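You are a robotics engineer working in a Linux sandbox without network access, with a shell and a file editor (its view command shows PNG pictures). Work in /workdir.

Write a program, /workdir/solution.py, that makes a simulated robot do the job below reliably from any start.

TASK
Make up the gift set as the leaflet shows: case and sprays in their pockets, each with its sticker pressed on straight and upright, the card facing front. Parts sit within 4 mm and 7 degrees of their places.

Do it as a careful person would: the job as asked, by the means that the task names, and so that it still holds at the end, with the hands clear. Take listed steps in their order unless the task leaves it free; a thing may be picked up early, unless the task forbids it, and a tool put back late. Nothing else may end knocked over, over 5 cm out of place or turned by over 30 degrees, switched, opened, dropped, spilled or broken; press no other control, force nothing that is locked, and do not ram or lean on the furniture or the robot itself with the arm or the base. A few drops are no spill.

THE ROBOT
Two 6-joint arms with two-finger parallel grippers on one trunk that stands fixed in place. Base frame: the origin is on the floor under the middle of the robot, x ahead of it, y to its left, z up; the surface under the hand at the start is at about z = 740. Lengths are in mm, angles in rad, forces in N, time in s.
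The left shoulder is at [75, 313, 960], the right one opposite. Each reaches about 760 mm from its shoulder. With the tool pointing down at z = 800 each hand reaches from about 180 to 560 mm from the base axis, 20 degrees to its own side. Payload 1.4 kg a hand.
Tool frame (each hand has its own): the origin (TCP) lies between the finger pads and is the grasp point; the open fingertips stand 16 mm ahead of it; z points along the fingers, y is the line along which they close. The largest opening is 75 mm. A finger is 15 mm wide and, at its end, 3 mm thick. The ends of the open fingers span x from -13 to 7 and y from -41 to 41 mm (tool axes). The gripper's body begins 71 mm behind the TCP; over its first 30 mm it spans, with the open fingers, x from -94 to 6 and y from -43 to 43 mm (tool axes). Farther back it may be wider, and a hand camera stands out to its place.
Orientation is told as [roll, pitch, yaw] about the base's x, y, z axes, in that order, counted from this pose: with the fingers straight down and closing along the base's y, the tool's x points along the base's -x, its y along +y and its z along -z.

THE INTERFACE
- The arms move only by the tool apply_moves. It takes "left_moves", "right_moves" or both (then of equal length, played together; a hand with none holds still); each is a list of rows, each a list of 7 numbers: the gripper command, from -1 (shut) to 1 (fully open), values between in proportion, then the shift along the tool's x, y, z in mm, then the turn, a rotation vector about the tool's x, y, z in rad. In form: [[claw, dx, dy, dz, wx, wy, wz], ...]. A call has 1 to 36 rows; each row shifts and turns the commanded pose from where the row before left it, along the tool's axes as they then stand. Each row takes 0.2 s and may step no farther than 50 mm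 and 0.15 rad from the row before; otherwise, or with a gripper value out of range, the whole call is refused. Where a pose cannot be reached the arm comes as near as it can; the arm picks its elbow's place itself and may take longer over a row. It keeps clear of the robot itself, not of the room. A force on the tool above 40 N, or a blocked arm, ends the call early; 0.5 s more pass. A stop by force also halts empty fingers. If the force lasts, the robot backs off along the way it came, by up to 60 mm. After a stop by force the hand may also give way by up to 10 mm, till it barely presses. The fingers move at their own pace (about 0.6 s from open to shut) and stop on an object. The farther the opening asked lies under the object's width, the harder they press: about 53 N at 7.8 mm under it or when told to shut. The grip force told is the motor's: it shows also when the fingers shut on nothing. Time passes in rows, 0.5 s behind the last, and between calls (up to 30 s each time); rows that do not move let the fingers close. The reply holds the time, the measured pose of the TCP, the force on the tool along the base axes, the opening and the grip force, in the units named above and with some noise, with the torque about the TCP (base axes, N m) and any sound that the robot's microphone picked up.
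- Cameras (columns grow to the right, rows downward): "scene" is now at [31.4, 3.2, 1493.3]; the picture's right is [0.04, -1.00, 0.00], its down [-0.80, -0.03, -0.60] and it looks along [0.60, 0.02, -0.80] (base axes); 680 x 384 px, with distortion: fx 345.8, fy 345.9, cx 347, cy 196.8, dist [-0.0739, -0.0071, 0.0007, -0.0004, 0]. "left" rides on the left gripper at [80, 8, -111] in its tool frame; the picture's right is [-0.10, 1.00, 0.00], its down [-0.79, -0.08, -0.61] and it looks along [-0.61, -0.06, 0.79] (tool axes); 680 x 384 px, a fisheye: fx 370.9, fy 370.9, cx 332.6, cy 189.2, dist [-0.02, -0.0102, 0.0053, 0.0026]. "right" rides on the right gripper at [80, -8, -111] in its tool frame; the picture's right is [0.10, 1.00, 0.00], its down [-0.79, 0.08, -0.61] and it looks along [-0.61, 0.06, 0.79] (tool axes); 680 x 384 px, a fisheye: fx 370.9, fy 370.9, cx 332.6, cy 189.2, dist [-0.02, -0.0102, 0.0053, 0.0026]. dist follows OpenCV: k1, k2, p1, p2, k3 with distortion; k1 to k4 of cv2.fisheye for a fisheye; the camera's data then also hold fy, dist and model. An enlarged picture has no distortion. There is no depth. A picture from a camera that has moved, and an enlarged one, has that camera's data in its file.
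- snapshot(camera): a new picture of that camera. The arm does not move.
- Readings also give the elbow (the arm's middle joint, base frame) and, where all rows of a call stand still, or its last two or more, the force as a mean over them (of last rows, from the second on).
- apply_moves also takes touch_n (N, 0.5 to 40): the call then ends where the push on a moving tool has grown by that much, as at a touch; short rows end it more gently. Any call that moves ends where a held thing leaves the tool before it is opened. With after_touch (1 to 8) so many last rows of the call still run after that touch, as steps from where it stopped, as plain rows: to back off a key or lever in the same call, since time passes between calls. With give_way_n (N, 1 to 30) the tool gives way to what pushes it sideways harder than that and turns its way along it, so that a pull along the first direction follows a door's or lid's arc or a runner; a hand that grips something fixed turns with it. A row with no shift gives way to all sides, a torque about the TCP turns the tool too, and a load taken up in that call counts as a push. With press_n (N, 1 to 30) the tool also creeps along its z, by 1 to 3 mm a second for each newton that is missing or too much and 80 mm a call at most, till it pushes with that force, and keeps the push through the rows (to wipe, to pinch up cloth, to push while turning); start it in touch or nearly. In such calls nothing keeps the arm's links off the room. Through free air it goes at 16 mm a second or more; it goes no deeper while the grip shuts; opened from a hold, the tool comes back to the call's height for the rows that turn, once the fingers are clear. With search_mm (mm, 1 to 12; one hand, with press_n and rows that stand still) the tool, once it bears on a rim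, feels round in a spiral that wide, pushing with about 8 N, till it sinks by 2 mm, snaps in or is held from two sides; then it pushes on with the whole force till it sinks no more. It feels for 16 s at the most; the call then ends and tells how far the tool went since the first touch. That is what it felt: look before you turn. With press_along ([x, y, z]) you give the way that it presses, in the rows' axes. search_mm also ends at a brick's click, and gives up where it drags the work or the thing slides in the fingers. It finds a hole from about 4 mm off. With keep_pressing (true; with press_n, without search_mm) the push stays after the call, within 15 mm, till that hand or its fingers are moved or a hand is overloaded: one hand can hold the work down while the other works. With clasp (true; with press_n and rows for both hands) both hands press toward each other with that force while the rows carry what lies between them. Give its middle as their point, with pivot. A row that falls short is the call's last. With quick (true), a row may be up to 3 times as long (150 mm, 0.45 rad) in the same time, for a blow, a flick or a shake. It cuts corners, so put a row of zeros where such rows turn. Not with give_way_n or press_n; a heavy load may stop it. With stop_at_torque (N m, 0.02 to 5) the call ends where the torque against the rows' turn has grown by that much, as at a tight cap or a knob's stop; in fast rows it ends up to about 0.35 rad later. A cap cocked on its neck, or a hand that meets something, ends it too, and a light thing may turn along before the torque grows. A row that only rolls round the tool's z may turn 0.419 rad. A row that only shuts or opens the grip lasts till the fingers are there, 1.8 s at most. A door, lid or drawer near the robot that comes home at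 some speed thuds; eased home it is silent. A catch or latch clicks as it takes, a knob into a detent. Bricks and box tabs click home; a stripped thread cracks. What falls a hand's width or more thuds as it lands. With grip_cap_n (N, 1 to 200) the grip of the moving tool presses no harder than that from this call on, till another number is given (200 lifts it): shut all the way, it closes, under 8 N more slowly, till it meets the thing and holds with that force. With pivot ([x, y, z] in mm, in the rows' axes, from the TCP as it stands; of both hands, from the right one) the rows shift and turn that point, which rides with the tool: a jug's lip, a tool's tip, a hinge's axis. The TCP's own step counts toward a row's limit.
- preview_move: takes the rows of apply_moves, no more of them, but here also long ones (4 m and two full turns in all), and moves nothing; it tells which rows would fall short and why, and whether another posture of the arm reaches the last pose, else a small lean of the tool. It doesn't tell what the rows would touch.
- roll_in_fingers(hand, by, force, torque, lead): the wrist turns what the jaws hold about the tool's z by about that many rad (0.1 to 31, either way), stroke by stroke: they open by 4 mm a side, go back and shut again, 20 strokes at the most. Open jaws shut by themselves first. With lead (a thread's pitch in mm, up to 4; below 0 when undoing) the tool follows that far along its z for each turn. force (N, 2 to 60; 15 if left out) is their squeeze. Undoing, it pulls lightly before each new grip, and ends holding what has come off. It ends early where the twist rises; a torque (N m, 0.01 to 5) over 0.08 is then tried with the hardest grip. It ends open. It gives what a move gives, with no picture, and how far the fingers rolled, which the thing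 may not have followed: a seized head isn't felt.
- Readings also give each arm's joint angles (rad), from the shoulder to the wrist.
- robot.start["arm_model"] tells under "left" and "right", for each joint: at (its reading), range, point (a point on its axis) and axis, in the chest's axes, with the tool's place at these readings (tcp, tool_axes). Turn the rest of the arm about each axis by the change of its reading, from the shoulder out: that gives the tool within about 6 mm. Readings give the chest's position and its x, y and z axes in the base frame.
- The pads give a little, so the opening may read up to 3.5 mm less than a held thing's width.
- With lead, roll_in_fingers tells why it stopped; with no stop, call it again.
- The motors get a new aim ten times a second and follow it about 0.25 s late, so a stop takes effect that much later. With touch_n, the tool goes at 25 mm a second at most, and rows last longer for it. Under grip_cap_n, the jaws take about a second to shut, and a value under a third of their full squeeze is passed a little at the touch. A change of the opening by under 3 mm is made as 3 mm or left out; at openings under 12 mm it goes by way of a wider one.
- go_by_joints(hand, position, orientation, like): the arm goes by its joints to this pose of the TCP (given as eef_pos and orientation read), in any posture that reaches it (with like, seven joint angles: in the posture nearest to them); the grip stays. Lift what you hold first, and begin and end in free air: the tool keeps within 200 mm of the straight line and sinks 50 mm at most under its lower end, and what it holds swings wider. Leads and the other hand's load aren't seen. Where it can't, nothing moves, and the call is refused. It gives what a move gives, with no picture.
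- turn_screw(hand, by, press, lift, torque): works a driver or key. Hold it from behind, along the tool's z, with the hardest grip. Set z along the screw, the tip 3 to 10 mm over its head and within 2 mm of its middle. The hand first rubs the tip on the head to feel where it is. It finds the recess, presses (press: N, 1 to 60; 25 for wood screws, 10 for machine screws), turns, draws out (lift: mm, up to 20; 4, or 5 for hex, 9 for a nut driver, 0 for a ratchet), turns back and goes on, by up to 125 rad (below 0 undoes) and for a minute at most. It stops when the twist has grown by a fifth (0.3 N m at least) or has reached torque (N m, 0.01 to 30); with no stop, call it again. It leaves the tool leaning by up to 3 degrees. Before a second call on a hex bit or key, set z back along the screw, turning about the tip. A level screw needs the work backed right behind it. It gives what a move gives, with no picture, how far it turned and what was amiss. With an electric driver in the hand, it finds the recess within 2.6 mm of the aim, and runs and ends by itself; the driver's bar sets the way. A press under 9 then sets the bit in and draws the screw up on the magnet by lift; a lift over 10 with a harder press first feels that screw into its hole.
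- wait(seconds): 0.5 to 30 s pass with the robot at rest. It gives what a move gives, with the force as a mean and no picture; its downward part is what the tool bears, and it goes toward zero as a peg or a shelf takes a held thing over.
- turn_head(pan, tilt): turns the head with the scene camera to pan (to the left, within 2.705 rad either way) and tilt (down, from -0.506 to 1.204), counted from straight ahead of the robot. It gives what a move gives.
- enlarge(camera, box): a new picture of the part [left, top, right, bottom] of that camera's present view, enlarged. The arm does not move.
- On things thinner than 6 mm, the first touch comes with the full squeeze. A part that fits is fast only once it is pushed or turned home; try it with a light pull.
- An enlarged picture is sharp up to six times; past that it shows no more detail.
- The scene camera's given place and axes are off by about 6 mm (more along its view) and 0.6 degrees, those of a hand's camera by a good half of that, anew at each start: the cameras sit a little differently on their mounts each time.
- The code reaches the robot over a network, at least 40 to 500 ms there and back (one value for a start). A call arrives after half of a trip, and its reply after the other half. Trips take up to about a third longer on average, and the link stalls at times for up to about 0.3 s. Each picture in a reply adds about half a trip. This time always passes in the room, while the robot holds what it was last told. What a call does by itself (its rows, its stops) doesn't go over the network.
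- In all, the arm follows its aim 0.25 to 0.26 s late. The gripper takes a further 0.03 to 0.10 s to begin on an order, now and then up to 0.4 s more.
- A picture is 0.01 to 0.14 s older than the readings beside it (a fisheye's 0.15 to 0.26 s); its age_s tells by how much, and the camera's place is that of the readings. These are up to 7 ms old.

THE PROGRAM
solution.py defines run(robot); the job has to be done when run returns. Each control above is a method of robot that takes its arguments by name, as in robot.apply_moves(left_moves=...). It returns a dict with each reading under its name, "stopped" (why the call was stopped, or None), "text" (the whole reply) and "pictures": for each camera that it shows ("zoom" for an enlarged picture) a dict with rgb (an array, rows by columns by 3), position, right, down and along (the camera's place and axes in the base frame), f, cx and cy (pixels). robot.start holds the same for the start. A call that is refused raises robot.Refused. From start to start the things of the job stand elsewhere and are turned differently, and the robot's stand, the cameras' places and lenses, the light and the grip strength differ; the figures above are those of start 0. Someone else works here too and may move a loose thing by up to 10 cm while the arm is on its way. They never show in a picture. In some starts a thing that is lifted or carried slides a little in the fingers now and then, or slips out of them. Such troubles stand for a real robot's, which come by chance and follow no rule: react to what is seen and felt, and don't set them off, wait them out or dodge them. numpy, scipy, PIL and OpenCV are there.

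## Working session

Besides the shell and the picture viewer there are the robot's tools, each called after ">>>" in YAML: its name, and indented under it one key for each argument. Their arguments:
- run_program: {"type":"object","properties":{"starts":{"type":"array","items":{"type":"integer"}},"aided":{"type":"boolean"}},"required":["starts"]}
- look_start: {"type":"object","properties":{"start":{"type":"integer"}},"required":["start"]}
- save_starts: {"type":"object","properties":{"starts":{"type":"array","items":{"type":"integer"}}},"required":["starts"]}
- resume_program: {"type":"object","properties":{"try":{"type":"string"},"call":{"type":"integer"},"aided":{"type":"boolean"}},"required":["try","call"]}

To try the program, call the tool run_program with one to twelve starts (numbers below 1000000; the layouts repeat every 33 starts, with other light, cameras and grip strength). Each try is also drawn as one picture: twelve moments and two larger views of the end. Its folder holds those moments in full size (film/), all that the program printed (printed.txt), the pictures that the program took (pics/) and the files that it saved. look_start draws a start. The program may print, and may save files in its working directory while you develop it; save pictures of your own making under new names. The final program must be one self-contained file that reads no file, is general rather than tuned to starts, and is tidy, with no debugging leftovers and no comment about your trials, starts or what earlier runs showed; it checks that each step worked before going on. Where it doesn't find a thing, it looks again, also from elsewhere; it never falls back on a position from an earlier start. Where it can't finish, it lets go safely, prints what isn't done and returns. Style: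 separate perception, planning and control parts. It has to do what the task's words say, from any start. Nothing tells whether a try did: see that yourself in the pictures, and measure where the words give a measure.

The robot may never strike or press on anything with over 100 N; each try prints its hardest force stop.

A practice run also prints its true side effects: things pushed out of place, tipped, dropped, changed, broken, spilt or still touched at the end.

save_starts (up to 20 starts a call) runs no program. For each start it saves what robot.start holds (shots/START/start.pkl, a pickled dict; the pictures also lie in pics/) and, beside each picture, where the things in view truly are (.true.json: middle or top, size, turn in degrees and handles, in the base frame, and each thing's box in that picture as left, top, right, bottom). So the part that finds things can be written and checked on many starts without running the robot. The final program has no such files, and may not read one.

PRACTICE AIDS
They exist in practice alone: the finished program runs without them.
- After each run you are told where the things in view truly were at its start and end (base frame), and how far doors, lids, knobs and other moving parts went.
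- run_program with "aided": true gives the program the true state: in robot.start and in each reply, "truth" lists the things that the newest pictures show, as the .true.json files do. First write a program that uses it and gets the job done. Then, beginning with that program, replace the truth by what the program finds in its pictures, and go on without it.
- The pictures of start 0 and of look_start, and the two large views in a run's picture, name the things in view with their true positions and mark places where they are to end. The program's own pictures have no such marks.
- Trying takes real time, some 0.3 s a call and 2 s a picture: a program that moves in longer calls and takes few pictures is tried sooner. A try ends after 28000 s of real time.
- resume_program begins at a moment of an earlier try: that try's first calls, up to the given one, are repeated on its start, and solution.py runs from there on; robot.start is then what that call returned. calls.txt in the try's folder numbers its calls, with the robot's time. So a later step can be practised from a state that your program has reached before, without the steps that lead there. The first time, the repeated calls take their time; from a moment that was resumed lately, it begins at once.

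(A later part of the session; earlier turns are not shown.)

```bash
cd /workdir && cat src/00_head.py src/20_models.py src/35_things.py src/45_scene.py
```

```text
"""Makes up the gift set: case and sprays into their pockets, stickers on, card into its slot."""

from collections import namedtuple
from contextlib import suppress
from functools import lru_cache, partial
from itertools import combinations

import cv2
import numpy as np
from scipy.spatial.transform import Rotation

# ---------------------------------------------------------------------------
# What is known beforehand: the shapes of the gripper and of the things (mm)
# ---------------------------------------------------------------------------

FULL_OPENING = 75.0
TIP = 16.0
# Cross sections of a finger in the tool frame: z, x from, x to, thickness.
FINGER = [(16.0, -4.7, 5.0, 1.4), (11.8, -10.3, 7.8, 1.6), (-14.8, -29.1, 7.9, 6.3),
          (-50.3, -63.8, 8.6, 20.5), (-72.0, -94.0, 8.6, 23.0)]

TABLE_Z = 740.0
MAT_Z = 748.0
BOX_Z = 772.0
LINER_Z = 814.3

# The frame of the box: origin in the middle of its top, x to the back, y to the left.
BOX_SIZE = (158.0, 236.0)
POCKET_X = -12.0
SLOT_X = 63.0
SLOT_DEPTH = 19.0
MAT_MIDDLE, MAT_SIZE = (45.0, 0.0), (290.0, 780.0)

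# The frame of the card: origin in the middle of its lower edge, x through it, z up.
CARD_WIDTH, CARD_HEIGHT, CARD_THICKNESS = 160.0, 122.0, 1.5
CARD_TOP = np.array([[0, -CARD_WIDTH / 2, CARD_HEIGHT], [0, CARD_WIDTH / 2, CARD_HEIGHT]])
BAR_FLOOR_Z, BAR_TOP_Z = 750.0, 766.0


def finger_sections(gap, side):
    return [np.array([[x, side * (gap / 2 + y), z] for x in (back, front) for y in (0, thickness)])
            for z, back, front, thickness in FINGER]


def gripper_bodies(gap):
    """The gripper as convex bodies in the tool frame."""
    bodies = [cuboid((-94, -41, -90), (9, 41, -66))]
    for side in (-1, 1):
        sections = finger_sections(gap, side)
        bodies += [np.vstack(sections[:3]), np.vstack(sections[2:])]
    return bodies




def cuboid(low, high):
    return np.array([[x, y, z] for x in (low[0], high[0]) for y in (low[1], high[1]) for z in (low[2], high[2])], float)


def hand_bodies(gap):
    """The gripper with the wrist behind it and the camera on its stick."""
    return gripper_bodies(gap) + [cuboid((-65, -38, -215), (30, 38, -90)), cuboid((30, -18, -135), (102, 18, -98))]
# ---------------------------------------------------------------------------
# Perception: how the things look (colours are balanced on the box's white top)
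# ---------------------------------------------------------------------------

def redness(colours):
    return np.log((colours[..., 0] + 10) / (colours[..., 1] + 10))


def blueness(colours):
    return np.log((colours[..., 2] + 10) / (colours[..., 1] + 10))


def coolness(colours):
    return blueness(colours) - redness(colours)


def brightness(colours):
    return np.log(colours.mean(-1) + 10)


def yellow(colours):
    return ramp(-blueness(colours), 0.4, 0.6) * ramp(redness(colours), 0.4, 0.33) * ramp(redness(colours), -0.05, 0.05)


def pink(colours):
    return ramp(redness(colours), 0.06, 0.36) * ramp(blueness(colours), -0.08, 0.0)


def blue(colours):
    return ramp(coolness(colours), 0.2, 0.5) * ramp(redness(colours), -0.06, -0.12)


def green(colours):
    return ramp(-redness(colours), 0.15, 0.35) * ramp(-blueness(colours), 0.0, 0.1)


def orange(colours):
    return ramp(redness(colours), 0.25, 0.37) * ramp(-blueness(colours), 0.3, 0.5)


def navy(colours):
    return ramp(blueness(colours), 0.11, 0.2) * ramp(redness(colours), -0.1, -0.05) * ramp(redness(colours), 0.2, 0.1)


def edge_of(colour, step=0.3):
    """A test for edges with more of a colour inside than outside."""
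    return lambda inside, outside: ramp(colour(inside) - colour(outside), step / 4, step)


def box_rim(inside, outside):
    return (ramp(inside[..., 2] / (outside[..., 2] + 5), 1.25, 1.6) * ramp(coolness(inside), -0.5, -0.35)
            * (0.55 + 0.45 * ramp(coolness(inside) - coolness(outside), 0.05, 0.2)))


def box_slot(inside, outside):
    return 0.5 * ramp(outside[..., 2] / (inside[..., 2] + 5), 1.0, 1.15) * ramp(coolness(inside), -0.45, -0.3)


def clear_plastic(inside, outside):
    lighter = ramp(brightness(inside) - brightness(outside), 0.02, 0.15)
    cooler = ramp(coolness(inside) - coolness(outside), 0.005, 0.045) * ramp(coolness(inside), 0.0, 0.03)
    return np.maximum(lighter, 0.8 * cooler)


def tinted_plastic(colour):
    return lambda inside, outside: np.maximum(edge_of(colour, 0.12)(inside, outside), 0.7 * clear_plastic(inside, outside))


def slab(length, width, radius, layers):
    """Corners of a rounded body; each layer is a height and how far it is drawn in."""
    return np.vstack([at_height(rounded_rectangle(length - 2 * inset, width - 2 * inset, radius - inset), z)
                      for z, inset in layers])


def along_x(points):
    return points[:, [2, 0, 1]]


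def rod(diameter, begin, end):
    return along_x(slab(diameter, diameter, diameter / 2, [(begin, 0), (end, 0)]))


def spray_pieces(colour):
    body = np.vstack([slab(33.8, 33.8, 8.6, [(-50.2, 1.3), (-49.8, 0.4), (-49, 0), (8.1, 0)]), slab(22.8, 22.8, 11.4, [(15.9, 0)])])
    cap = slab(21, 21, 10.5, [(28.8, 0), (49.7, 0), (51, 1.3)])
    return [Piece(along_x(body), clear_plastic, True), Piece(rod(24.1, 15, 28.8), edge_of(colour), True),
            Piece(along_x(cap), tinted_plastic(colour), True)]


def darker_than_white(inside, outside):
    return ramp(brightness(outside) - brightness(inside), 0.1, 0.4) * ramp(blueness(inside), -0.05, 0.05)


BOX_PIECES = [Piece(at_height(rounded_rectangle(154, 232), 0), box_rim),
              Piece(at_height(rounded_rectangle(4, 163) + [62.5, 0], -1), box_slot)]
CASE_PIECES = [Piece(slab(112.2, 56, 8.2, [(-11.7, 2.2), (-9.5, 0), (10.4, 0), (11.7, 1.2)]), edge_of(yellow))]
CARD_PIECES = [Piece(cuboid((-0.5, -CARD_WIDTH / 2, 0), (0.5, CARD_WIDTH / 2, CARD_HEIGHT)), edge_of(yellow))]


def sticker_pieces(length, width, test):
    """The printed field inside a sticker's white border."""
    return [Piece(at_height(rounded_rectangle(length - 2.4, width - 2.4, 3), 0), test)]


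Part = namedtuple("Part", "name colour pieces size balance pocket depth extras")
Part.__doc__ = """A part with its size, the x of its centre of weight, the y and depth of its pocket
and the corners of what sticks out of it. Its frame has the origin in its middle and x along it."""

Sticker = namedtuple("Sticker", "name colour pieces size part middle")
Sticker.__doc__ = """A sticker, the part it goes on and the x of its middle there."""

KEY_RING = [((14, -33, -3), (38, -10, 3))]
CASE = Part("yellow case", yellow, CASE_PIECES, (112.0, 56.0, 22.0), 0.0, 0.0, 9.0, [])
BLUE_SPRAY = Part("blue spray", blue, spray_pieces(blue), (102.0, 34.0, 34.0), -15.0, -82.0, 12.0, KEY_RING)
PINK_SPRAY = Part("pink spray", pink, spray_pieces(pink), (102.0, 34.0, 34.0), -15.0, 82.0, 12.0, KEY_RING)
PARTS = [CASE, BLUE_SPRAY, PINK_SPRAY]
STICKERS = [Sticker("green sticker", green, sticker_pieces(46, 24, edge_of(green)), (46.0, 24.0), PINK_SPRAY, -21.0),
            Sticker("navy sticker", navy, sticker_pieces(72, 42, darker_than_white), (72.0, 42.0), CASE, 0.0),
            Sticker("orange sticker", orange, sticker_pieces(46, 24, edge_of(orange)), (46.0, 24.0), BLUE_SPRAY, -21.0)]


def part_blocks(part):
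    """The room that a part takes, as pairs of opposite corners."""
    half = np.array(part.size) / 2
    return [(-half, half), *part.extras]
# ---------------------------------------------------------------------------
# Perception: finding the things
# ---------------------------------------------------------------------------

WORK_LOW, WORK_HIGH = np.array([240.0, -560.0]), np.array([710.0, 620.0])
WORK_AREA = cuboid((330, -480, MAT_Z), (690, 520, MAT_Z))
MAP_STEP = 2.0


def freedom_of(shift, turn, axes=np.eye(3)):
    """Standard deviations along three axes (mm) and about them (degrees), as twists."""
    return np.diag([*shift, *rad(turn)]) @ np.kron(np.eye(2), axes.T)


def best_match(view, feature, z, inner, outer, yaws):
    """Seen from above at height z: where a feature stands out most in a rectangle against
    a frame around it. Returns that pose and by how much it stands out."""
    grid = np.stack(np.meshgrid(*map(np.arange, WORK_LOW, WORK_HIGH, [MAP_STEP] * 2), [z], indexing="ij"), -1)[:, :, 0]
    pixels = view.project(grid)
    seen = view.shows(pixels)
    values = feature(view.colours(pixels))
    values = np.where(seen, values, np.median(values[seen]) if seen.any() else 0).astype(np.float32)
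    span = np.arange(-int(norm(outer) / 2 / MAP_STEP), int(norm(outer) / 2 / MAP_STEP) + 1) * MAP_STEP
    offsets = np.stack(np.meshgrid(span, span, indexing="ij"), -1)
    best = (np.eye(4), -np.inf)
    for yaw in rad(yaws):
        local = 2 * np.abs(offsets @ rotation(Z * yaw)[:2, :2])
        inside = np.all(local <= inner, -1)
        frame = np.all(local <= outer, -1) & np.any(local > (np.array(inner) + outer) / 2, -1)
        scores = cv2.filter2D(values, -1, (inside / inside.sum() - frame / frame.sum()).astype(np.float32))
        place = np.unravel_index(np.argmax(scores), scores.shape)
        if scores[place] > best[1]:
            best = (flat_pose(grid[place], yaw), float(scores[place]))
    return best


def trusted(fit, least_support=0.55):
    return fit.support >= least_support and fit.seen >= 0.25


class Scene:
    """Where the things are, as last seen."""

    def __init__(self, head):
        self.head = head
        self.box = None
        self.card = None
        self.places = {}

    def pocket(self, part):
        """The pose of a part that sits in its pocket."""
        return self.box @ make_pose([POCKET_X, part.pocket, part.size[2] / 2 - part.depth])

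    def slot(self):
        """The pose of the card in its slot."""
        return self.box @ make_pose([SLOT_X, 0, -SLOT_DEPTH])

    def is_seated(self, part):
        if part.name not in self.places:
            return False
        twist = difference(self.places[part.name], self.pocket(part))
        return bool(np.all(np.abs(twist) < [3.0, 2.5, 3.0, rad(7), rad(3), rad(3)]))

    def covers(self, middle, size, point, margin=0.0):
        """Whether a rectangle, given in the box's frame, lies under a point."""
        return bool(np.all(np.abs(transform(inverse(self.box), point)[:2] - middle) < np.array(size) / 2 + margin))

    def ground(self, point):
        """The height of what lies under a point."""
        if self.covers((0, 0), BOX_SIZE, point):
            return BOX_Z
        return MAT_Z if self.covers(MAT_MIDDLE, MAT_SIZE, point) else TABLE_Z

    def box_outline(self):
        return transform(self.box, BOX_PIECES[0].corners)

    def outline(self, part, pose=None):
        return transform(self.places[part.name] if pose is None else pose, cuboid(*part_blocks(part)[0]))

    def find_box(self):
        """Finds the box with the head's camera, and sets that camera right by it."""
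        wide = self.head.look(WORK_AREA, 0)
        guess, contrast = best_match(wide, lambda colours: np.log(colours[..., 2] + 10), BOX_Z,
                                     (150, 228), (210, 290), np.arange(-40, 41, 5))
        view = self.head.look(transform(guess, BOX_PIECES[0].corners), 25)
        fit = fit_outline([view], BOX_PIECES, guess, freedom_of((8, 8, 8), (0.7, 0.7, 3)))
        if contrast < 0.25 or not trusted(fit, 0.7):
            return False
        self.box = flat_pose([*fit.pose[:2, 3], BOX_Z], yaw_of(fit.pose))
        view.pose = self.head.pose = self.box @ inverse(fit.pose) @ self.head.pose
        self.head.balance(view, self.box)
        return True

    def align_head(self):
        """Sets the head's camera right by the box, which is taken to be where it was."""
        view = self.head.look(self.box_outline(), 25)
        for part in PARTS:
            if part.name in self.places:
                view.hide(self.outline(part))
        fit = fit_outline([view], BOX_PIECES, self.box, freedom_of((2, 2, 0.3), (0.05, 0.05, 0.7)))
        if trusted(fit, 0.7):
            self.head.pose = self.box @ inverse(fit.pose) @ self.head.pose
        return trusted(fit, 0.7)

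    def sight_box(self, camera, view, *in_the_way):
        """Sets a hand's calibration right by the box in one of its pictures."""
        hidden = list(view.hidden)
        for body in [*in_the_way, *(self.outline(part) for part in PARTS if part.name in self.places)]:
            view.hide(body)
        found = camera.fit_landmark(view, BOX_PIECES, self.box)
        if found:
            camera.balance(view, self.box)
        view.hidden = hidden
        return found

    def over_box(self, pose):
        return self.covers((0, 0), BOX_SIZE, pose[:3, 3], 25)

    def hide_nearer(self, view, point):
        """Marks the parts that lie between the camera and a point as being in the way."""
        for part in PARTS:
            if part.name in self.places:
                if norm(self.places[part.name][:2, 3] - view.eye[:2]) < norm(point[:2] - view.eye[:2]) - 25:
                    view.hide(self.outline(part))

    def fit_part(self, part, views, pose, shift=5.0, turn=5.0):
        """Fits a lying part. On the box it may lie at any height and askew."""
        if self.over_box(pose):
            return fit_outline(views, part.pieces, pose, freedom_of((shift, shift, 4), (2, 4, turn)), floor=BOX_Z + 1)
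        return fit_outline(views, part.pieces, pose, freedom_of((shift, shift, 2), (1, 1.5, turn)))

    def confirm_seated(self, part):
        """Looks with the head's camera whether a part sits in its pocket, and where exactly."""
        view = self.head.look(self.outline(part, self.pocket(part)), 20)
        fit = fit_outline([view], part.pieces, self.pocket(part), freedom_of((2, 1.5, 0.3), (0.5, 0.3, 1.5)), floor=BOX_Z + 1)
        return self.accept(part, fit) and self.is_seated(part)

    def orient_case(self, view):
        """Tells the case's ends apart in a view of its right side. The dark seam under its lid is
        broken by the latch in the middle of that side, and by two hinges on the other."""
        def seam(places):
            wall = np.stack(np.meshgrid(places, [-CASE.size[1] / 2], np.arange(-1, 9, 0.25), indexing="ij"), -1)[:, 0]
            shades = brightness(view.colours(view.project(transform(self.places[CASE.name], wall))))
            return np.median((np.minimum(shades[:, :-12], shades[:, 12:]) - shades[:, 6:-6]).max(1))

        if seam([-4, -2, 0, 2, 4]) > 0.12 + 1.5 * seam([-32, -28, -24, 24, 28, 32]):
            self.places[CASE.name] = self.places[CASE.name] @ flat_pose([0, 0, 0], np.pi)

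    def guess_part(self, part, view):
        """Poses to try for a part, from its colour in a picture."""
        lift, z = part.size[2] / 2, MAT_Z
        for _ in range(2):
            if part is CASE:
                pose, contrast = best_match(view, yellow, z + lift, (108, 52), (140, 84), np.arange(-90, 90, 10))
            else:
                pose, contrast = best_match(view, part.colour, z + lift, (16, 16), (56, 56), [0])
            z = self.ground(pose[:3, 3])
        if contrast < 0.3:
            return []
        if part is CASE:
            return [pose]
        return [flat_pose(pose[:3, 3], yaw) @ make_pose([-23, 0, 0]) for yaw in rad(np.arange(0, 360, 24))]

    def search_part(self, part, camera, area=WORK_AREA):
        """Searches an area for a part. Returns whether it was found."""
        self.places.pop(part.name, None)
        wide = camera.look(area, 0)
        guesses = self.guess_part(part, wide)
        if not guesses:
            return False
        view = camera.look(np.vstack([self.outline(part, guess) for guess in guesses]), 15)
        fit = max((self.fit_part(part, [view], guess, 5.0, 10.0) for guess in guesses), key=lambda fit: fit.support)
        return self.accept(part, self.fit_part(part, [view], self.levelled(part, fit.pose), 3.0, 3.0))

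    def levelled(self, part, pose):
        """The pose of a part that lies flat at this place, unless it is on the box."""
        if self.over_box(pose):
            return pose
        middle = transform(pose, [part.balance, 0, 0])
        return flat_pose([*pose[:2, 3], self.ground(middle) + part.size[2] / 2], yaw_of(pose))

    def accept(self, part, fit):
        if trusted(fit):
            self.places[part.name] = fit.pose
        return trusted(fit)

    def search_sticker(self, sticker, camera, area=WORK_AREA):
        """Searches an area for a sticker on the peel block. Returns whether it was found."""
        inner = np.array(sticker.size) - 4
        guess, contrast = best_match(camera.look(area, 0), sticker.colour, LINER_Z, inner, inner + 24, [-15, 0, 15])
        if contrast < 0.2:
            return False
        view = camera.look(transform(guess, sticker.pieces[0].corners), 25)
        return self.accept(sticker, fit_outline([view], sticker.pieces, guess, freedom_of((4, 4, 0.3), (0.2, 0.2, 8)), 1.0))

    def sticker_place(self, sticker):
        """The pose of a sticker that is on its part."""
        part = self.places[sticker.part.name]
        return upright(part) @ make_pose([sticker.middle, 0, sticker.part.size[2] / 2])

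    def fit_laid_sticker(self, sticker, views):
        """By how much a sticker on its part is off its place, or None if it is not seen there."""
        place = self.sticker_place(sticker)
        for spread in (1.0, 3.0):
            fit = fit_outline(views, sticker.pieces, place, freedom_of((3 * spread, 3 * spread, 0.5), (0.5, 1, 4 * spread)), 1.0)
            if trusted(fit, 0.5):
                return difference(fit.pose, place) * [1, 1, 0, 0, 0, 1]
        return None

    def fit_standing_card(self, view, pose, freedom):
        view.hide(transform(upright(pose), cuboid((-14, -95, -4), (14, 95, 20))))
        return fit_outline([view], CARD_PIECES, pose, freedom)

    def search_card(self, camera, area=WORK_AREA):
        """Searches an area for the card in its stand. Returns whether it was found."""
        wide = camera.look(area + [0, 0, 50], 0)
        for part in PARTS:
            if part.name in self.places:
                wide.hide(self.outline(part))
        guess, contrast = best_match(wide, yellow, BAR_FLOOR_Z + CARD_HEIGHT - 6, (8, 150), (36, 190), np.arange(-20, 21, 4))
        if contrast < 0.2:
            return False
        guess[2, 3] = BAR_FLOOR_Z
        view = camera.look(transform(guess, CARD_PIECES[0].corners), 20)
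        fit = self.fit_standing_card(view, guess, freedom_of((6, 6, 0.3), (0.2, 3, 2)))
        if trusted(fit):
            self.card = fit.pose
        return trusted(fit)

    def refit_card(self, view):
        fit = self.fit_standing_card(view, self.card, freedom_of((4, 4, 3), (1, 1.5, 1.5)))
        if trusted(fit):
            self.card = fit.pose

    def card_is_raised(self, view):
        """Whether the yellow border along the card's lower edge shows above its stand."""
        heights = np.arange(3, 30) + BAR_TOP_Z - BAR_FLOOR_Z
        band = np.stack(np.meshgrid([0], np.arange(-55, 56, 5), heights, indexing="ij"), -1)[0]
        shown = (yellow(view.colours(view.project(transform(upright(self.card), band)))) > 0.5).sum(1)
        return bool(np.mean(shown >= 11) > 0.7)

    def card_is_in_slot(self, view):
        fit = fit_outline([view], CARD_PIECES, self.slot(), freedom_of((1, 1, 4), (1.5, 3, 0.5)), floor=BOX_Z + 1)
        off = difference(fit.pose, self.slot())
        return trusted(fit, 0.8) and off[2] < 3.5 and bool(np.all(np.abs(off) < [4, 4, 6, *rad([3, 7, 3])]))
```

```bash
cd /workdir && cat src/60_plan.py src/62_plan_sticker.py src/75_sticker.py
```

```text
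# ---------------------------------------------------------------------------
# Planning: keeping clear of things
# ---------------------------------------------------------------------------

def hand_pose(position, yaw=0.0, pitch=0.0):
    """The tool pointing down, then pitched forward and turned (degrees)."""
    return make_pose(position, rotation(Z * rad(yaw)) @ rotation(-Y * rad(pitch)) @ TOOL_DOWN)


def rest_pose(arm):
    return hand_pose([250, 430 * arm.sign, 900])


def watching_pose(scene, y):
    """A pose from which the right hand's camera sees the box from the side, clear of a hand at work at that y."""
    return scene.box @ hand_pose([-45, min(y, 0) - 215, 130], 85, 45)


def fill(bodies):
    """Points all over some convex bodies."""
    points = []
    for corners in bodies:
        for first, second in combinations(corners, 2):
            points.append(np.linspace(first, second, 2 + int(norm(second - first) / 7)))
    points = np.vstack(bodies + points)
    return points[np.unique((points / [6, 3, 6]).round(), axis=0, return_index=True)[1]]


@lru_cache(maxsize=None)
def hand_points(gap):
    return fill(hand_bodies(gap))


def part_points(part):
    return fill([cuboid(*corners) for corners in part_blocks(part)])


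class Obstacles:
    """The things of a scene as blocks, but for one that is being handled."""

    def __init__(self, scene, but=None):
        self.blocks = []
        self.add(np.eye(4), (0, -900, 0), (1000, 900, TABLE_Z))
        self.add(np.eye(4), (WORK_HIGH[0], -900, 0), (1000, 900, 1100))
        middle, half = np.array(MAT_MIDDLE), np.array(MAT_SIZE) / 2
        self.add(scene.box, (*(middle - half), -50), (*(middle + half), MAT_Z - BOX_Z))
        half = np.array(BOX_SIZE) / 2
        self.add(scene.box, (*-half, -50), (*half, 0))
        for corner in half * [[1, 1], [1, -1], [-1, 1], [-1, -1]]:
            self.add(scene.box, (*(corner - 20), -50), (*(corner + 20), -7))
        for part in PARTS:
            if part is not but and part.name in scene.places:
                for low, high in part_blocks(part):
                    self.add(scene.places[part.name], low, high)
        for sticker in STICKERS:
            if sticker is not but and sticker.name in scene.places:
                near = -sticker.size[0] / 2
                self.add(scene.places[sticker.name], (near, -40, -70), (near + 90, 40, 0))
        if scene.card is not None and but != "card":
            self.add(scene.card, (-6, -CARD_WIDTH / 2, 0), (6, CARD_WIDTH / 2, CARD_HEIGHT))
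            self.add(scene.card, (-14, -92, 0), (14, 92, BAR_TOP_Z - BAR_FLOOR_Z))

    def with_hand(self, pose, gap):
        for body in hand_bodies(gap):
            self.add(pose, body.min(0), body.max(0))
        return self

    def add(self, pose, low, high):
        self.blocks.append((inverse(pose @ make_pose(np.add(low, high) / 2)), np.subtract(high, low) / 2))

    def clearance(self, points, poses):
        """The least distance from the blocks that some points have at any of the poses."""
        least = np.inf
        for pose in poses:
            for frame, half in self.blocks:
                beyond = np.abs(transform(frame @ pose, points)) - half
                least = min(least, (norm(np.maximum(beyond, 0), axis=1) + np.minimum(beyond.max(1), 0)).min())
        return least


def strain(arm, poses):
    """A cost for being stretched or near a joint's stop at the worst of some poses."""
    worst = 0.0
    for pose in poses:
        joints = arm.calibration.reach(pose)
        if joints is None or arm.chain.leeway(joints) < 0.05:
            return np.inf
        worst = max(worst, 3 * ramp(joints[2], 1.0, 0.4) ** 2 + 2 * ramp(arm.chain.leeway(joints), 0.2, 0.05))
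    return worst


def plan_route(arm, goal, obstacles, load=np.empty((0, 3))):
    """Poses through which the arm can swing to a goal, with its hand and load clear of things."""
    points = np.vstack([hand_points(5 * round(arm.gap / 5)), load])
    begin = arm.pose
    room = min(14.0, obstacles.clearance(points, [begin, goal]) - 2)
    routes = [[]]
    for rise in (20, 45, 80, 130):
        for back in (0, -rise):
            above = [shifted(pose, [back, 0, rise]) for pose in (begin, goal)]
            routes += [above[:1], above[1:], above]
    routes += [[*route, rest_pose(arm)] for route in ([], [shifted(begin, [0, 0, 45])])]
    for route in routes:
        stops = [arm.joints] + [arm.calibration.reach(pose) for pose in route + [goal]]
        if all(joints is not None for joints in stops):
            way = (np.linspace(first, second, 2 + int(np.abs(second - first).max() / 0.05))
                   for first, second in zip(stops, stops[1:]))
            if all(obstacles.clearance(points, [arm.calibration.pose(joints)]) >= room for leg in way for joints in leg):
                return route + [goal]
    raise Trouble(f"the {arm.side} hand has no clear way")


# ---------------------------------------------------------------------------
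# Planning: how to grip a part, and where to take it
# ---------------------------------------------------------------------------

Transfer = namedtuple("Transfer", "grasp opening goal")
Transfer.__doc__ = """The tool's pose in the part's frame, the fingers' opening, and the pose to put the part in."""

HOVER = make_pose([20, 0, -85])
CLOSE_BY = make_pose([10, 0, -45])


def grasps(part):
    """Ways to grip a part by its sides with the fingertips above its pocket, each with a cost."""
    for flip in (0, np.pi):
        for pitch in (-20, -10, 0, 10, 15, 20, 25, 30, 35, 40, 45):
            axes = rotation(-Y * rad(pitch)) @ rotation(Z * flip) @ TOOL_DOWN
            lowest = (np.vstack(finger_sections(0, 1)) @ axes.T)[:, 2].min()
            height = part.depth + 3.5 - part.size[2] / 2 - lowest
            yield make_pose([part.balance - 10 * axes[0, 2], 0, height], axes), abs(pitch - 10) / 25


def grasp_cost(arm, obstacles, tool, opening):
    """What it costs to come to a tool pose with the fingers open, or to leave it."""
    way = [tool, tool @ CLOSE_BY, tool @ HOVER]
    room = obstacles.clearance(hand_points(opening), way)
    if room < 0.5:
        return np.inf
    return strain(arm, [tool, way[2], shifted(tool, [0, 0, 45])]) + 2 * ramp(room, 6, 0.5)


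def resting_places(scene, part, obstacles):
    """Free places to put a part down on, nearest first, and least turned from its pocket first."""
    here = scene.places[part.name][:3, 3]
    spots = [here] + [transform(scene.box, [x, y, 0]) for x in (-10, -35, -180) for y in range(200, 341, 35)]
    spots.sort(key=lambda spot: norm(spot[:2] - here[:2]) + 100 * (scene.ground(spot) != MAT_Z))
    points = part_points(part)
    for yaw in (0, 30, -30, 60, -60, 75, -75, 90, -90):
        for spot in spots:
            pose = flat_pose([*spot[:2], scene.ground(spot) + part.size[2] / 2], yaw_of(scene.box) + rad(yaw))
            grounds = {scene.ground(corner) for corner in transform(pose, cuboid(*part_blocks(part)[0]) * 0.8)}
            if len(grounds) == 1 and BOX_Z not in grounds and obstacles.clearance(points[points[:, 2] > 0], [pose]) > 6:
                yield pose


def plan_transfer(arm, scene, part):
    """The best way to take a part to its pocket, or else to a place from which it can be gripped for that."""
    obstacles = Obstacles(scene, part)
    narrow = part.size[1] + 12
    openings = {min(part.size[1] + 22, FULL_OPENING): 0.0, narrow: 0.7}
    pocket = scene.pocket(part)

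    def pick_cost(pose, grasp):
        return min((grasp_cost(arm, obstacles, pose @ grasp, opening) + cost, opening) for opening, cost in openings.items())

    picks, fitting = [], []
    for grasp, cost in grasps(part):
        picking, opening = pick_cost(scene.places[part.name], grasp)
        placing = grasp_cost(arm, obstacles, pocket @ grasp, narrow)
        if np.isfinite(placing):
            fitting.append(grasp)
        if np.isfinite(picking):
            picks.append((cost + picking + placing, cost + picking, Transfer(grasp, opening, pocket)))
    if any(np.isfinite(pick[0]) for pick in picks):
        return min(picks, key=lambda pick: pick[0])[2]
    picks = [pick[2] for pick in sorted(picks, key=lambda pick: pick[1])[:6]]
    for place in resting_places(scene, part, obstacles) if picks else []:
        if any(pick_cost(place, grasp)[0] < 2 for grasp in fitting[:3]):
            for pick in picks:
                if grasp_cost(arm, obstacles, place @ pick.grasp, narrow) < 2:
                    return pick._replace(goal=place)
    raise Trouble(f"the {part.name} lies where it cannot be gripped")


# ---------------------------------------------------------------------------
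# Planning: how to peel a sticker, lay it and press it on
# ---------------------------------------------------------------------------

PINCH_PITCH, LAYING_PITCH, LAID_SLOPE = rad(25), rad(20), rad(11)
BITE = 11.0
PRESSING_FORCE = 9.0


def tip_pose(position, axes):
    """The tool's pose with its fingertips at a position."""
    return make_pose(position, axes) @ make_pose([0, 0, -TIP])


def pinch_pose(position, pitch=PINCH_PITCH):
    """The tool reaching forward and a little down, with one finger above the other."""
    return tip_pose(position, axes_from(rotation(Y * pitch) @ X, -Z))


def peeling_path(sticker):
    """Tool poses in the sticker's frame that lift it off its liner, from the pinch on."""
    start, free = X * (BITE - sticker.size[0] / 2), sticker.size[0] - BITE
    return [pinch_pose(start + free * np.array([ahead, 0, up]))
            for ahead, up in [(0, 0), (0.03, 0.12), (0.09, 0.3), (0.2, 0.52), (0.37, 0.8), (0.54, 1.15), (0.54, 1.6)]]


def offered_pose(sticker, height, slope=LAYING_PITCH):
    """A sticker's pose in the frame of its place when it slopes down to its far end, which is at a height."""
    end = X * sticker.size[0] / 2
    return make_pose(end + Z * height, rotation(Y * slope)) @ make_pose(-end)


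def laying_pose(sticker, held):
    """The tool's pose in the frame of a sticker's place when the far end rests there and the sticker sags."""
    tool = offered_pose(sticker, 0) @ inverse(held)
    tip = transform(inverse(held), Z * TIP)
    return shifted(tool, transform(offered_pose(sticker, 0, LAID_SLOPE), tip) - transform(tool, Z * TIP))


def pinning_spot(sticker):
    """Where to pin a sticker down while its near end is still held."""
    return X * (sticker.size[0] / 2 - 6)


def pressing_spots(sticker):
    """Points all over a sticker, from its far end to its near end."""
    length, width = sticker.size
    lanes = [-3.5, 3.5] if width < 30 else [-14, 0, 14]
    places = np.linspace(length / 2 - 3, 3 - length / 2, int(length * len(lanes) / 7))
    return np.array([[x, lanes[i % len(lanes)], 0] for i, x in enumerate(places)])


def plan_press(arm, points, obstacles):
    """The most upright way for the shut fingers to press on some points.
    Returns its lean and the tool's pose when they touch the origin."""
    tips = np.vstack([finger_sections(0, side)[0] for side in (-1, 1)])
    body = hand_points(0)[hand_points(0)[:, 2] < -10]
    for lean in (0, 10, 20, 27, 34, 41):
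        for yaw, roll in [(90, 0), (75, 0), (75, 20), (90, 25), (50, 20), (25, 0)]:
            axes = hand_pose(np.zeros(3), -yaw * arm.sign, lean)[:3, :3] @ rotation(Z * rad(roll) * arm.sign)
            corners = tips @ axes.T
            tool = make_pose(-corners[corners[:, 2] < corners[:, 2].min() + 0.5].mean(0), axes)
            poses = [shifted(tool, point) for point in points]
            if strain(arm, poses + [shifted(poses[0], Z * 25)]) < 0.8 and obstacles.clearance(body, poses) > 8:
                return lean, tool
    return np.inf, None


class StickerStep:
    """Peels a sticker and lays it on its part with the right hand, pins it with the left, and presses it on."""

    def __init__(self, workplace, sticker):
        self.workplace, self.sticker, self.scene = workplace, sticker, workplace.scene
        self.arm, self.helper = workplace.right, workplace.left
        self.aim = f"the {sticker.name} on the {sticker.part.name}"
        self.length = sticker.size[0]
        self.held = self.goal = self.pin = None

    def do(self):
        attempt(self.fetch, self.recover, 3)
        attempt(self.line_up, self.lift, 3)
        self.release()
        attempt(self.press, self.workplace.draw_back, 2)
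        self.workplace.survey()
        if not self.is_done():
            raise Trouble(f"the {self.sticker.name} is not straight on the {self.sticker.part.name}")

    def is_done(self):
        if not self.scene.confirm_seated(self.sticker.part):
            return False
        corners = transform(self.scene.sticker_place(self.sticker), self.sticker.pieces[0].corners)
        off = self.scene.fit_laid_sticker(self.sticker, [self.workplace.head.look(corners, 20)])
        return off is not None and norm(off[:2]) < 4 and abs(off[5]) < rad(7)

    def give_up(self):
        self.workplace.draw_back()

    def fetch(self):
        self.workplace.survey()
        self.workplace.search(partial(self.scene.search_sticker, self.sticker), self.sticker.name, [(30, -260), (30, -360)])
        self.plan()
        self.peel()
        self.bring()

    def plan(self):
        part = self.sticker.part
        if not self.scene.confirm_seated(part):
            raise Trouble(f"the {part.name} is not in its pocket")
        self.goal = self.scene.sticker_place(self.sticker)
        self.held = inverse(pinch_pose(X * (BITE - self.length / 2), 0.0))
        obstacles = Obstacles(self.scene, part).with_hand(self.goal @ laying_pose(self.sticker, self.held), 10)
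        self.pin = plan_press(self.helper, [self.pinning_spot()], obstacles)[1]
        if self.pin is None:
            raise Trouble(f"the left hand does not reach the {part.name}")

    def hovering(self, height):
        return self.goal @ offered_pose(self.sticker, height) @ inverse(self.held)

    def pinning_spot(self):
        return transform(self.goal, pinning_spot(self.sticker))

    def peel(self):
        """Pinches the end that stands out over the peel block, and lifts the sticker off."""
        place, camera = self.scene.places[self.sticker.name], self.workplace.cameras[self.arm]
        path = [place @ pose for pose in peeling_path(self.sticker)]
        self.workplace.travel(self.arm, shifted(path[0], [-45, 0, 25]))
        self.arm.grip(20)
        for pose in (shifted(path[0], [-22, 0, 2]), shifted(path[0], [-8, 0, 0]), path[0]):
            view = camera.look(transform(place, self.sticker.pieces[0].corners), 15)
            if not camera.fit_landmark(view, self.sticker.pieces, place):
                raise Trouble(f"the {self.sticker.name} is no longer where it was")
            self.arm.move(pose, 7.0)
        self.arm.settle(path[0], (1.5, 1.5, 1.5), 4)
        self.arm.grip(0)
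        tip = transform(inverse(place) @ self.arm.pose, Z * TIP)
        self.held = inverse(pinch_pose([*tip[:2], 0], 0.0))
        self.arm.move(path[-1], 4.0, by_way_of=path[1:-1])

    def bring(self):
        """Holds the sticker above its place, with the left hand's camera on it."""
        self.workplace.travel(self.arm, self.hovering(30), load=transform(self.held, self.sticker.pieces[0].corners), speed=20.0)
        self.workplace.sight_box(self.arm)
        self.workplace.travel(self.helper, shifted(self.pin, self.pinning_spot() - X * 12) @ make_pose([-8, 0, -80]))
        self.helper.grip(0)
        self.workplace.sight_box(self.helper)
        self.look_at_load()

    def recover(self):
        self.workplace.draw_back()

    def fit(self, pose, hinge):
        """The sticker's pose as the head and the left hand see it. It may slope otherwise about a hinge."""
        corners = transform(pose, self.sticker.pieces[0].corners)
        views = [self.workplace.look(camera, corners) for camera in (self.workplace.head, self.workplace.cameras[self.helper])]
        for spread in (1.0, 3.0):
            freedom = [*freedom_of((2 * spread, 2 * spread, 1), (1, 0, 3 * spread), pose[:3, :3]),
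                       turn_about(pose[:3, 1] * rad(3 * spread), hinge, pose[:3, 3])]
            fit = fit_outline(views, self.sticker.pieces, pose, freedom, 1.0)
            if trusted(fit, 0.5):
                return fit.pose
        raise Trouble(f"the {self.sticker.name} is not seen in the fingers")

    def look_at_load(self):
        """Finds how the sticker stands in the fingers."""
        found = self.fit(self.arm.pose @ self.held, transform(self.arm.pose, Z * TIP))
        self.held = inverse(self.arm.pose) @ found

    def line_up(self):
        """Rests the sticker's far end on its part, and slides it right there."""
        for height in (12, 4):
            self.arm.move(self.hovering(height), 6.0)
            self.look_at_load()
        aim = self.goal @ laying_pose(self.sticker, self.held)
        laid = self.goal @ offered_pose(self.sticker, 0, LAID_SLOPE)
        self.arm.move(aim, 3.0)
        for tolerance in (1.0, 1.2, 1.4, 1.7, 2.0, 2.5):
            self.arm.settle(aim, (0.7, 0.7, 1.5), 4)
            off = difference(self.fit(laid, transform(self.goal, X * self.length / 2)), laid) * [1, 1, 0, 0, 0, 1]
            if norm(off[:2]) < tolerance and abs(off[5]) < rad(2 * tolerance):
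                return
            here = make_pose([*self.arm.pose[:2, 3], aim[2, 3]], self.arm.pose[:3, :3])
            aim = displaced(shifted(here, -off[:3]), -turn_about(off[3:], laid[:3, 3], here[:3, 3]))
        raise Trouble(f"the {self.sticker.name} does not come to its place")

    def lift(self):
        self.arm.move(shifted(self.arm.pose, Z * 15), 3.0)

    def dab(self, arm, tool, point):
        """Presses on a point, and stays there. Returns whether the fingers met it."""
        height = max(arm.pose[2, 3], tool[2, 3] + point[2] + 7)
        way = [make_pose([*pose[:2, 3], height], tool[:3, :3]) for pose in (arm.pose, shifted(tool, point))]
        arm.push(shifted(tool, point - Z), -Z * PRESSING_FORCE, way)
        return arm.miss(shifted(tool, point), (7.0, 7.0, 5.0), 4.0) < 1

    def release(self):
        """Pins the sticker's far end down and draws the right fingers off it."""
        spot = self.pinning_spot()
        self.helper.move(shifted(self.pin, spot + Z * 12), 10.0)
        self.helper.settle(shifted(self.pin, spot + Z * 12), (2.0, 2.0, 4.0), 3)
        self.dab(self.helper, self.pin, spot)
        self.arm.grip(6)
        tip = transform(inverse(self.goal) @ self.arm.pose, Z * TIP)
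        self.arm.move(self.goal @ pinch_pose(tip + [-30, 0, 2]), 3.0)
        clear = self.goal @ pinch_pose(tip + [-42, -45, 12])
        self.arm.move(self.scene.box @ pinch_pose([-80, -230, 100], rad(45)), 20.0, by_way_of=[clear])
        self.helper.move(shifted(self.helper.pose, Z * 25), 7.0)

    def press(self):
        """Presses the sticker on all over, with the hand that can do it more upright."""
        spots = transform(self.goal, pressing_spots(self.sticker))
        plans = {arm: plan_press(arm, spots[[0, 1, -2, -1]], Obstacles(self.scene, self.sticker.part))
                 for arm in (self.helper, self.arm)}
        arm = min(plans, key=lambda arm: plans[arm][0])
        tool = plans[arm][1]
        self.workplace.rest(self.workplace.other(arm))
        self.workplace.travel(arm, shifted(tool, spots[0] + Z * 45))
        self.workplace.sight_box(arm)
        arm.grip(0)
        arm.move(shifted(tool, spots[0] + Z * 8))
        missed = sum(not (self.dab(arm, tool, spot) or self.dab(arm, tool, spot)) for spot in spots)
        arm.move(shifted(arm.pose, Z * 30), 8.0)
        if missed > 1:
            raise Trouble(f"the {self.sticker.name} is not pressed on all over")
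```

```bash
cd /workdir && cat dev.py exp_card.py exp_full.py lg.sh clog.sh slog.sh; cat src/40_cameras.py
```

```text
# ---- dev hooks (not part of the final program)
import pickle,os,time,sys
np.set_printoptions(precision=2,suppress=True,linewidth=200)
class Dev: n=0;calls=0;t=0;robot=None;tag=''
def log(*a):
    with open('log.txt','a') as f: print('[%d %.0fs]'%(Dev.calls,Dev.t),*a,file=f)
def fmt(T): return '%s rpy%s'%(T[:3,3].round(1),np.degrees(Rotation.from_matrix(T[:3,:3]).as_euler('xyz')).round(1))
def tw(e): return '%s %sdeg'%(e[:3].round(1),np.degrees(e[3:]).round(1))
class Spy:
    def __init__(s,r): s._r=r;s.start=r.start;s.Refused=r.Refused;Dev.robot=s;s.truth={}
    def __getattr__(s,k):
        def f(**kw):
            Dev.calls+=1;r=getattr(s._r,k)(**kw);Dev.t=r.get('time_s',Dev.t);s.last=r
            for t in r.get('truth') or []: s.truth[t['name']]=t
            if r.get('stopped'): log('STOPPED',k,r['stopped'])
            extra=[l for l in r['text'].split('\n') if not l.startswith(('left_','right_','chest','head pan','time_s')) and 'joints allow' not in l and 'times; it has' not in l and l!='taken']
            if extra: log('TEXT',extra)
            return r
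        return f
_vi=View.__init__
def _view_init(s,p,pose,gains=None):
    _vi(s,p,pose,gains);Dev.n+=1;s.n=Dev.n
    cv2.imwrite('v%03d.png'%Dev.n,np.asarray(p['rgb'])[...,::-1])
    
    pickle.dump(dict(f=p['f'],cx=p['cx'],cy=p['cy'],pose=pose,gains=gains,truth=dict(Dev.robot.truth)),open('v%03d.pkl'%Dev.n,'wb'))
View.__init__=_view_init
_fo=fit_outline
def fit_outline(views,pieces,pose,freedom,spacing=2.0,floor=-np.inf):
    F=_fo(views,pieces,pose,freedom,spacing,floor);Dev.k=getattr(Dev,'k',0)+1
    if sys._getframe(2).f_code.co_name=='<genexpr>': Dev.k-=1;return F
    log(' fit',Dev.k,sys._getframe(1).f_code.co_name,'v',[v.n for v in views],'sup %.2f seen %.2f'%(F.support,F.seen),'d',tw(difference(F.pose,pose)),'->',fmt(F.pose))
    pickle.dump(dict(views=[(v.n,v.pose,v.hidden) for v in views],pieces=[(p.corners,getattr(p.test,'__name__',''),p.solid) for p in pieces],pose=pose,freedom=freedom,spacing=spacing,floor=floor,fit=tuple(F)),open('f%03d.pkl'%Dev.k,'wb'))
    return F
class _P(pickle.Pickler):
    def persistent_id(s,o):
        for i,t in enumerate(PARTS+STICKERS):
            if o is t: return 'T:%d'%i
        return 'robot' if isinstance(o,Spy) else ('G:'+o.__name__ if (isinstance(o,type) or callable(o)) and getattr(o,'__name__',None) in globals() and globals()[o.__name__] is o and getattr(o,'__module__','')==__name__ else None)
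class _U(pickle.Unpickler):
    def persistent_load(s,i): return Dev.robot if i=='robot' else (PARTS+STICKERS)[int(i[2:])] if i[0]=='T' else globals()[i[2:]]
def checkpoint(name,obj):
    _P(open('cp_%s.pkl'%name,'wb')).dump((Dev.calls,obj));log('CHECKPOINT',name,'call',Dev.calls)
def restore(run,name):
    Dev.calls,obj=_U(open('/workdir/runs/%s/cp_%s.pkl'%(run,name),'rb')).load();return obj
_move=Arm.move
def _move2(s,pose,speed=12.0,extra=0.0,by_way_of=()):
    p0=s.pose;r=_move(s,pose,speed,extra,by_way_of);by=sys._getframe(1).f_code.co_name
    with open('moves.txt','a') as f: print(Dev.calls,s.side[0],by,'to',pose[:3,3].round(1),'len %.1f'%norm(pose[:3,3]-p0[:3,3]),'err',tw(difference(s.pose,pose)),'F',s.force,'gap',s.gap,file=f)
    return r
Arm.move=_move2

_ti=Trouble.__init__
def _t_init(s,*a): _ti(s,*a);sys._getframe(1).f_code.co_name!='do' and log('TROUBLE',*a)
Trouble.__init__=_t_init
def tpose(name):
    t=[v for k,v in Dev.robot.truth.items() if name in k]
    if not t: return np.eye(4),0
    t=t[0];return flat_pose(t['centre'],rad(t['yaw']+90))@make_pose([0,7.5*('spray' in t['name']),0]),t['tilt']
def vs(W,name,pose):
    """believed pose against truth, both in the box frame"""
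    if not Dev.robot.truth: return ''
    B=tpose('gift box')[0] if any('gift box' in k for k in Dev.robot.truth) else make_pose([500,265+tpose('navy')[0][1,3],760])
    T,tilt=tpose(name);T=inverse(shifted(B,[0,0,12]))@T;P=inverse(W.scene.box)@pose
    return 'TRUE %s yaw %.0f tilt %s | believed %s'%(T[:3,3].round(1),np.degrees(yaw_of(T)),tilt,fmt(P))
def trace(cls,name,after=None):
    f=getattr(cls,name)
    def g(s,*a,**k):
        log('>',cls.__name__,name);r=f(s,*a,**k)
        if after: log('  ',name,after(s,r))
        return r
    setattr(cls,name,g)
_key=lambda s:s.part.name.split()[0]+(' mask' if s.part is CASE else ' pocket')
trace(PartStep,'refit',lambda s,r:vs(s,_key(s),s.place))
trace(PartStep,'look_at_load',lambda s,r:vs(s,_key(s),s.arm.pose@s.held)+' held '+fmt(s.held))
trace(PartStep,'approach',lambda s,r:fmt(r.grasp)+' goal '+fmt(r.goal))
for n in('put','let_go','recover'): trace(PartStep,n)
def vsk(s,pose): return vs(s,s.sticker.name,pose)+' part '+vs(s,s.sticker.part.name.split()[0]+(' mask' if s.sticker.part is CASE else ' pocket'),s.scene.places[s.sticker.part.name]).split('|')[0]
trace(StickerStep,'fit',lambda s,r:vsk(s,r)+' goal '+fmt(inverse(s.scene.box)@s.goal))
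_fls=Scene.fit_laid_sticker
def _fls2(s,st,views):
    r=_fls(s,st,views);T,tilt=tpose(st.name);P=tpose(st.part.name.split()[0]+(' mask' if st.part is CASE else ' pocket'))[0]
    log('   LAID',st.name,'off',r is not None and tw(r),'TRUE off',(inverse(P)@T)[:3,3].round(1)-[st.middle,0,st.part.size[2]/2],'yaw %.0f tilt'%np.degrees(yaw_of(inverse(P)@T)),tilt);return r
Scene.fit_laid_sticker=_fls2
for n in('plan','peel','bring','line_up','release','press'): trace(StickerStep,n)
_play=Arm.play
def _play2(s,path,extra=0.0):
    j0=s.joints;_play(s,path,extra);e=difference(s.read_pose,s.chain.pose(path[-1]))
    if norm(e[:3])>20 or norm(e[3:])>.06:
        log('SHORT',s.side,tw(e),'from',j0,'to',path[-1],'got',s.joints,'rows',len(path))
Arm.play=_play2
Arm.adrift=False
_send=Arm.send
def _send2(s,commands,**o):
    _send(s,commands,**o);r=Dev.robot.last
    with open('stiff.pkl','ab') as f: pickle.dump((s.side,s.command,s.joints,r[s.side+'_ft_force'],r[s.side+'_ft_torque'],sys._getframe(3).f_code.co_name),f)
Arm.send=_send2

def tcard(s):
    t=[v for k,v in Dev.robot.truth.items() if 'card' in k]
    return 'CARD true %s yaw %s tilt %s'%(t[0]['centre'],t[0]['yaw']+90,t[0]['tilt']) if t else ''
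def bcard(s,P): 
    off=s.scene.box[:3,3]-[500,round((s.scene.box[1,3]-8)/50)*50+5,772]
    return ' bel %s %s'%((transform(P,Z*61)-off).round(1),fmt(P).split('rpy')[1])
trace(CardStep,'look_at_load',lambda s,r:tcard(s)+bcard(s,s.arm.pose@s.held)+' tip in card '+str(transform(inverse(s.held),Z*TIP).round(1)))
for n in('approach','draw_out','take_up','change_grip','insert','lift','let_go'): trace(CardStep,n)
_cr=Scene.card_is_raised
def _cr2(s,v): r=_cr(s,v);log('RAISED',r,tcard(s));return r
Scene.card_is_raised=_cr2
_pc=plan_card
def plan_card(a,s):
    p=_pc(a,s);log('PLAN tilt',p.tilt,'lean %.0f'%np.degrees(np.arccos(-p.grasp[2,2])),'stop',(inverse(s.box)@p.stopover)[:3,3].round());return p
def run(robot):
    robot=Spy(robot);W=Workplace(robot);W.prepare();S=CardStep(W);checkpoint('card',W)
    carry_out(S);log('END',tcard(S))
def final_truth():
    T=Dev.robot.truth
    if not T: return
    B=shifted(tpose('gift box')[0],[0,0,12]);out=[]
    for p,k in zip(PARTS,('mask case','blue pocket','pink pocket')):
        P,tilt=tpose(k);P=inverse(B)@P;out.append('%s %s y%.0f t%s'%(k[:4],(P[:3,3]-[POCKET_X,p.pocket,p.size[2]/2-p.depth]).round(0),np.degrees(yaw_of(P)),tilt))
        s=[s for s in STICKERS if s.part is p][0];S,tilt=tpose(s.name);S=inverse(B)@S
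        out.append('%s %s y%.0f t%s'%(s.name[:3],(S[:3,3]-[POCKET_X+s.middle,p.pocket,p.size[2]-p.depth]).round(0),np.degrees(yaw_of(S)),tilt))
    C,tilt=tpose('card');C=inverse(B)@C;out.append('card %s y%.0f t%s'%((C[:3,3]-[SLOT_X,0,42]).round(0),np.degrees(yaw_of(C)),tilt))
    log('FINAL',' | '.join(out).replace('.',''))
_co=carry_out
def carry_out(step):
    checkpoint(step.aim.split()[1]+('_st' if 'sticker' in step.aim else ''),step.workplace);_co(step)
_run=run
def run(robot):
    _run(Spy(robot));final_truth()
# lg.sh RUN pattern
grep -E "$2" runs/$1*/log.txt | sed 's/^runs\/[0-9]*_start//; s/\/log.txt//; s/  */ /g; s/\[ /[/g' | cut -c1-${3:-170}
sh lg.sh $1 "${2:-PLAN|NUDGE|TROUBLE|END|look_at_load CARD}" 170 | sed 's/CARD true//; s/\.0\b//g; s/NUDGE//; s/ [0-9]*s\]/]/; s/ el 0.*//; s/ el 1.*//; s/ nudge//; s/,//g; s/the left arm was stopped: stopped in row . (left hand): //; s/; the commanded.*//'
sh lg.sh $1 "${2:-fit TRUE|PEEK|LAID|TROUBLE|FAILED|TEXT}" 250 | sed 's/believed/bel/; s/part TRUE \(\[[^]]*\]\).*goal/part \1 goal/; s/ Rtip.*//' | cut -c1-170
# ---------------------------------------------------------------------------
# Perception: the cameras
# ---------------------------------------------------------------------------

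def picture_pose(picture):
    axes = np.column_stack([picture["right"], picture["down"], picture["along"]])
    return make_pose(picture["position"], Rotation.from_matrix(axes).as_matrix())


class Lens:
    """Tells which part of a camera's picture to enlarge."""

    def __init__(self, picture):
        self.size = np.array(np.shape(picture["rgb"])[1::-1])
        self.focal = np.array([picture["f"], picture.get("fy", picture["f"])])
        self.centre = np.array([picture["cx"], picture["cy"]])
        self.bend = picture.get("dist", [0, 0])[:2]
        self.fisheye = picture.get("model") == "fisheye"

    def pixels(self, slopes):
        slope = norm(slopes, axis=-1, keepdims=True) + 1e-9
        radius = np.arctan(slope) if self.fisheye else np.minimum(slope, 1.4)
        radius = radius * (1 + self.bend[0] * radius ** 2 + self.bend[1] * radius ** 4)
        return slopes / slope * radius * self.focal + self.centre

    def window(self, camera, points, margin):
        """A box whose enlargement shows the points with a margin (mm) around them."""
        local = transform(inverse(camera), points)
        depth = np.maximum(local[:, 2:], 30.0)
        low = np.clip(((local[:, :2] - margin) / depth).min(0), -1.15, 1.0)
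        high = np.clip(((local[:, :2] + margin) / depth).max(0), low + 0.12, 1.15)
        if self.fisheye:
            middle, half = (low + high) / 2, (high - low).max() / 2
            middle[1] = np.clip(middle[1], -0.45, 0.45)
            half = np.array([half, min(half, 0.52 - abs(middle[1]))])
            low, high = middle - half, middle + half
        low, high = self.pixels(np.array([low, high]))
        low = np.clip(low, 0, self.size - 20)
        return [int(value) for value in (*low, *np.clip(high, low + 12, self.size))]


def darker_inside(inside, outside):
    return ramp(outside.sum(-1) / (inside.sum(-1) + 10), 1.15, 1.5)


class Camera:
    """What all cameras share: a colour balance, taken from the white top of the box."""

    WHITE_SPOTS = np.array([[x, y, 0] for x in range(-64, 56, 4) for y in (-107, -47, 47, 107)], float)
    gains = None

    def balance(self, view, box):
        pixels = view.project(transform(box, self.WHITE_SPOTS))
        if self.gains is None and view.shows(pixels).sum() > 20:
            white = np.median(view.colours(pixels[view.shows(pixels)]), 0)
            self.gains = white.mean() / white


class HandCamera(Camera):
    """The camera on a hand. Its pictures are placed by the hand's calibrated pose."""

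    def __init__(self, robot, arm):
        self.robot, self.arm = robot, arm
        picture = robot.start["pictures"][arm.side]
        self.lens = Lens(picture)
        self.given_mount = self.mount = inverse(arm.read_pose) @ picture_pose(picture)

    @property
    def pose(self):
        return self.arm.pose @ self.mount

    def look(self, points, margin=15.0):
        """A picture of these points, taken with the arm at rest."""
        for _ in range(3):
            before = self.arm.read_pose[:3, 3]
            box = self.lens.window(self.pose, points, margin)
            picture = self.robot.enlarge(camera=self.arm.side, box=box)["pictures"]["zoom"]
            self.arm.note_pose(picture_pose(picture) @ inverse(self.given_mount))
            if norm(self.arm.read_pose[:3, 3] - before) < 1.0:
                break
        view = View(picture, self.pose, self.gains)
        for body in gripper_bodies(self.arm.gap):
            view.hide(transform(self.arm.pose, body))
        return view

    def find_mount(self):
        """Finds how the camera sits on the hand, from the outline of the open fingers."""
        fingers = [finger_sections(self.arm.gap, side) for side in (-1, 1)]
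        view = self.look(transform(self.arm.pose, np.vstack([finger[0] for finger in fingers])), 35.0)
        view.pose, view.hidden = self.mount, []
        view.hide(cuboid((-90, -90, -35), (12, 90, -35)))
        pieces = [Piece(np.vstack(part), darker_inside, True) for finger in fingers for part in (finger[:3], finger[2:4])]
        freedom = [np.concatenate([axis * 4.0, [0, 0, 0]]) for axis in (X, Y, Z)]
        freedom += [turn_about(axis * 0.004, view.eye, np.zeros(3)) for axis in (X, Y, Z)]
        fit = fit_outline([view], pieces, np.eye(4), freedom, 1.0)
        if fit.support > 0.5:
            self.mount = inverse(fit.pose) @ self.mount
        return fit.support > 0.5

    def fit_landmark(self, view, pieces, pose, floor=-np.inf):
        """Corrects the arm's calibration by a thing whose pose is known. Returns whether it could."""
        arm, origin = self.arm, pose[:3, 3]
        freedom = np.linalg.cholesky(arm.calibration.doubt(arm.joints, origin)).T * 1.3
        fit = fit_outline([view], pieces, pose, freedom, floor=floor)
        if fit.support < 0.6 or fit.seen < 0.2:
            return False
        arm.calibration.correct(arm.joints, origin, -difference(fit.pose, pose), fit.covariance)
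        view.pose = self.pose
        return True


class HeadCamera(Camera):
    """The camera on the head."""

    def __init__(self, robot):
        self.robot = robot
        self.lens = Lens(robot.start["pictures"]["scene"])
        self.pose = picture_pose(robot.start["pictures"]["scene"])

    def turn(self, pan, tilt):
        self.robot.turn_head(pan=pan, tilt=tilt)
        self.robot.wait(seconds=0.5)
        self.pose = picture_pose(self.robot.snapshot(camera="scene")["pictures"]["scene"])

    def look(self, points, margin=15.0):
        reply = self.robot.enlarge(camera="scene", box=self.lens.window(self.pose, points, margin))
        return View(reply["pictures"]["zoom"], self.pose, self.gains)
```

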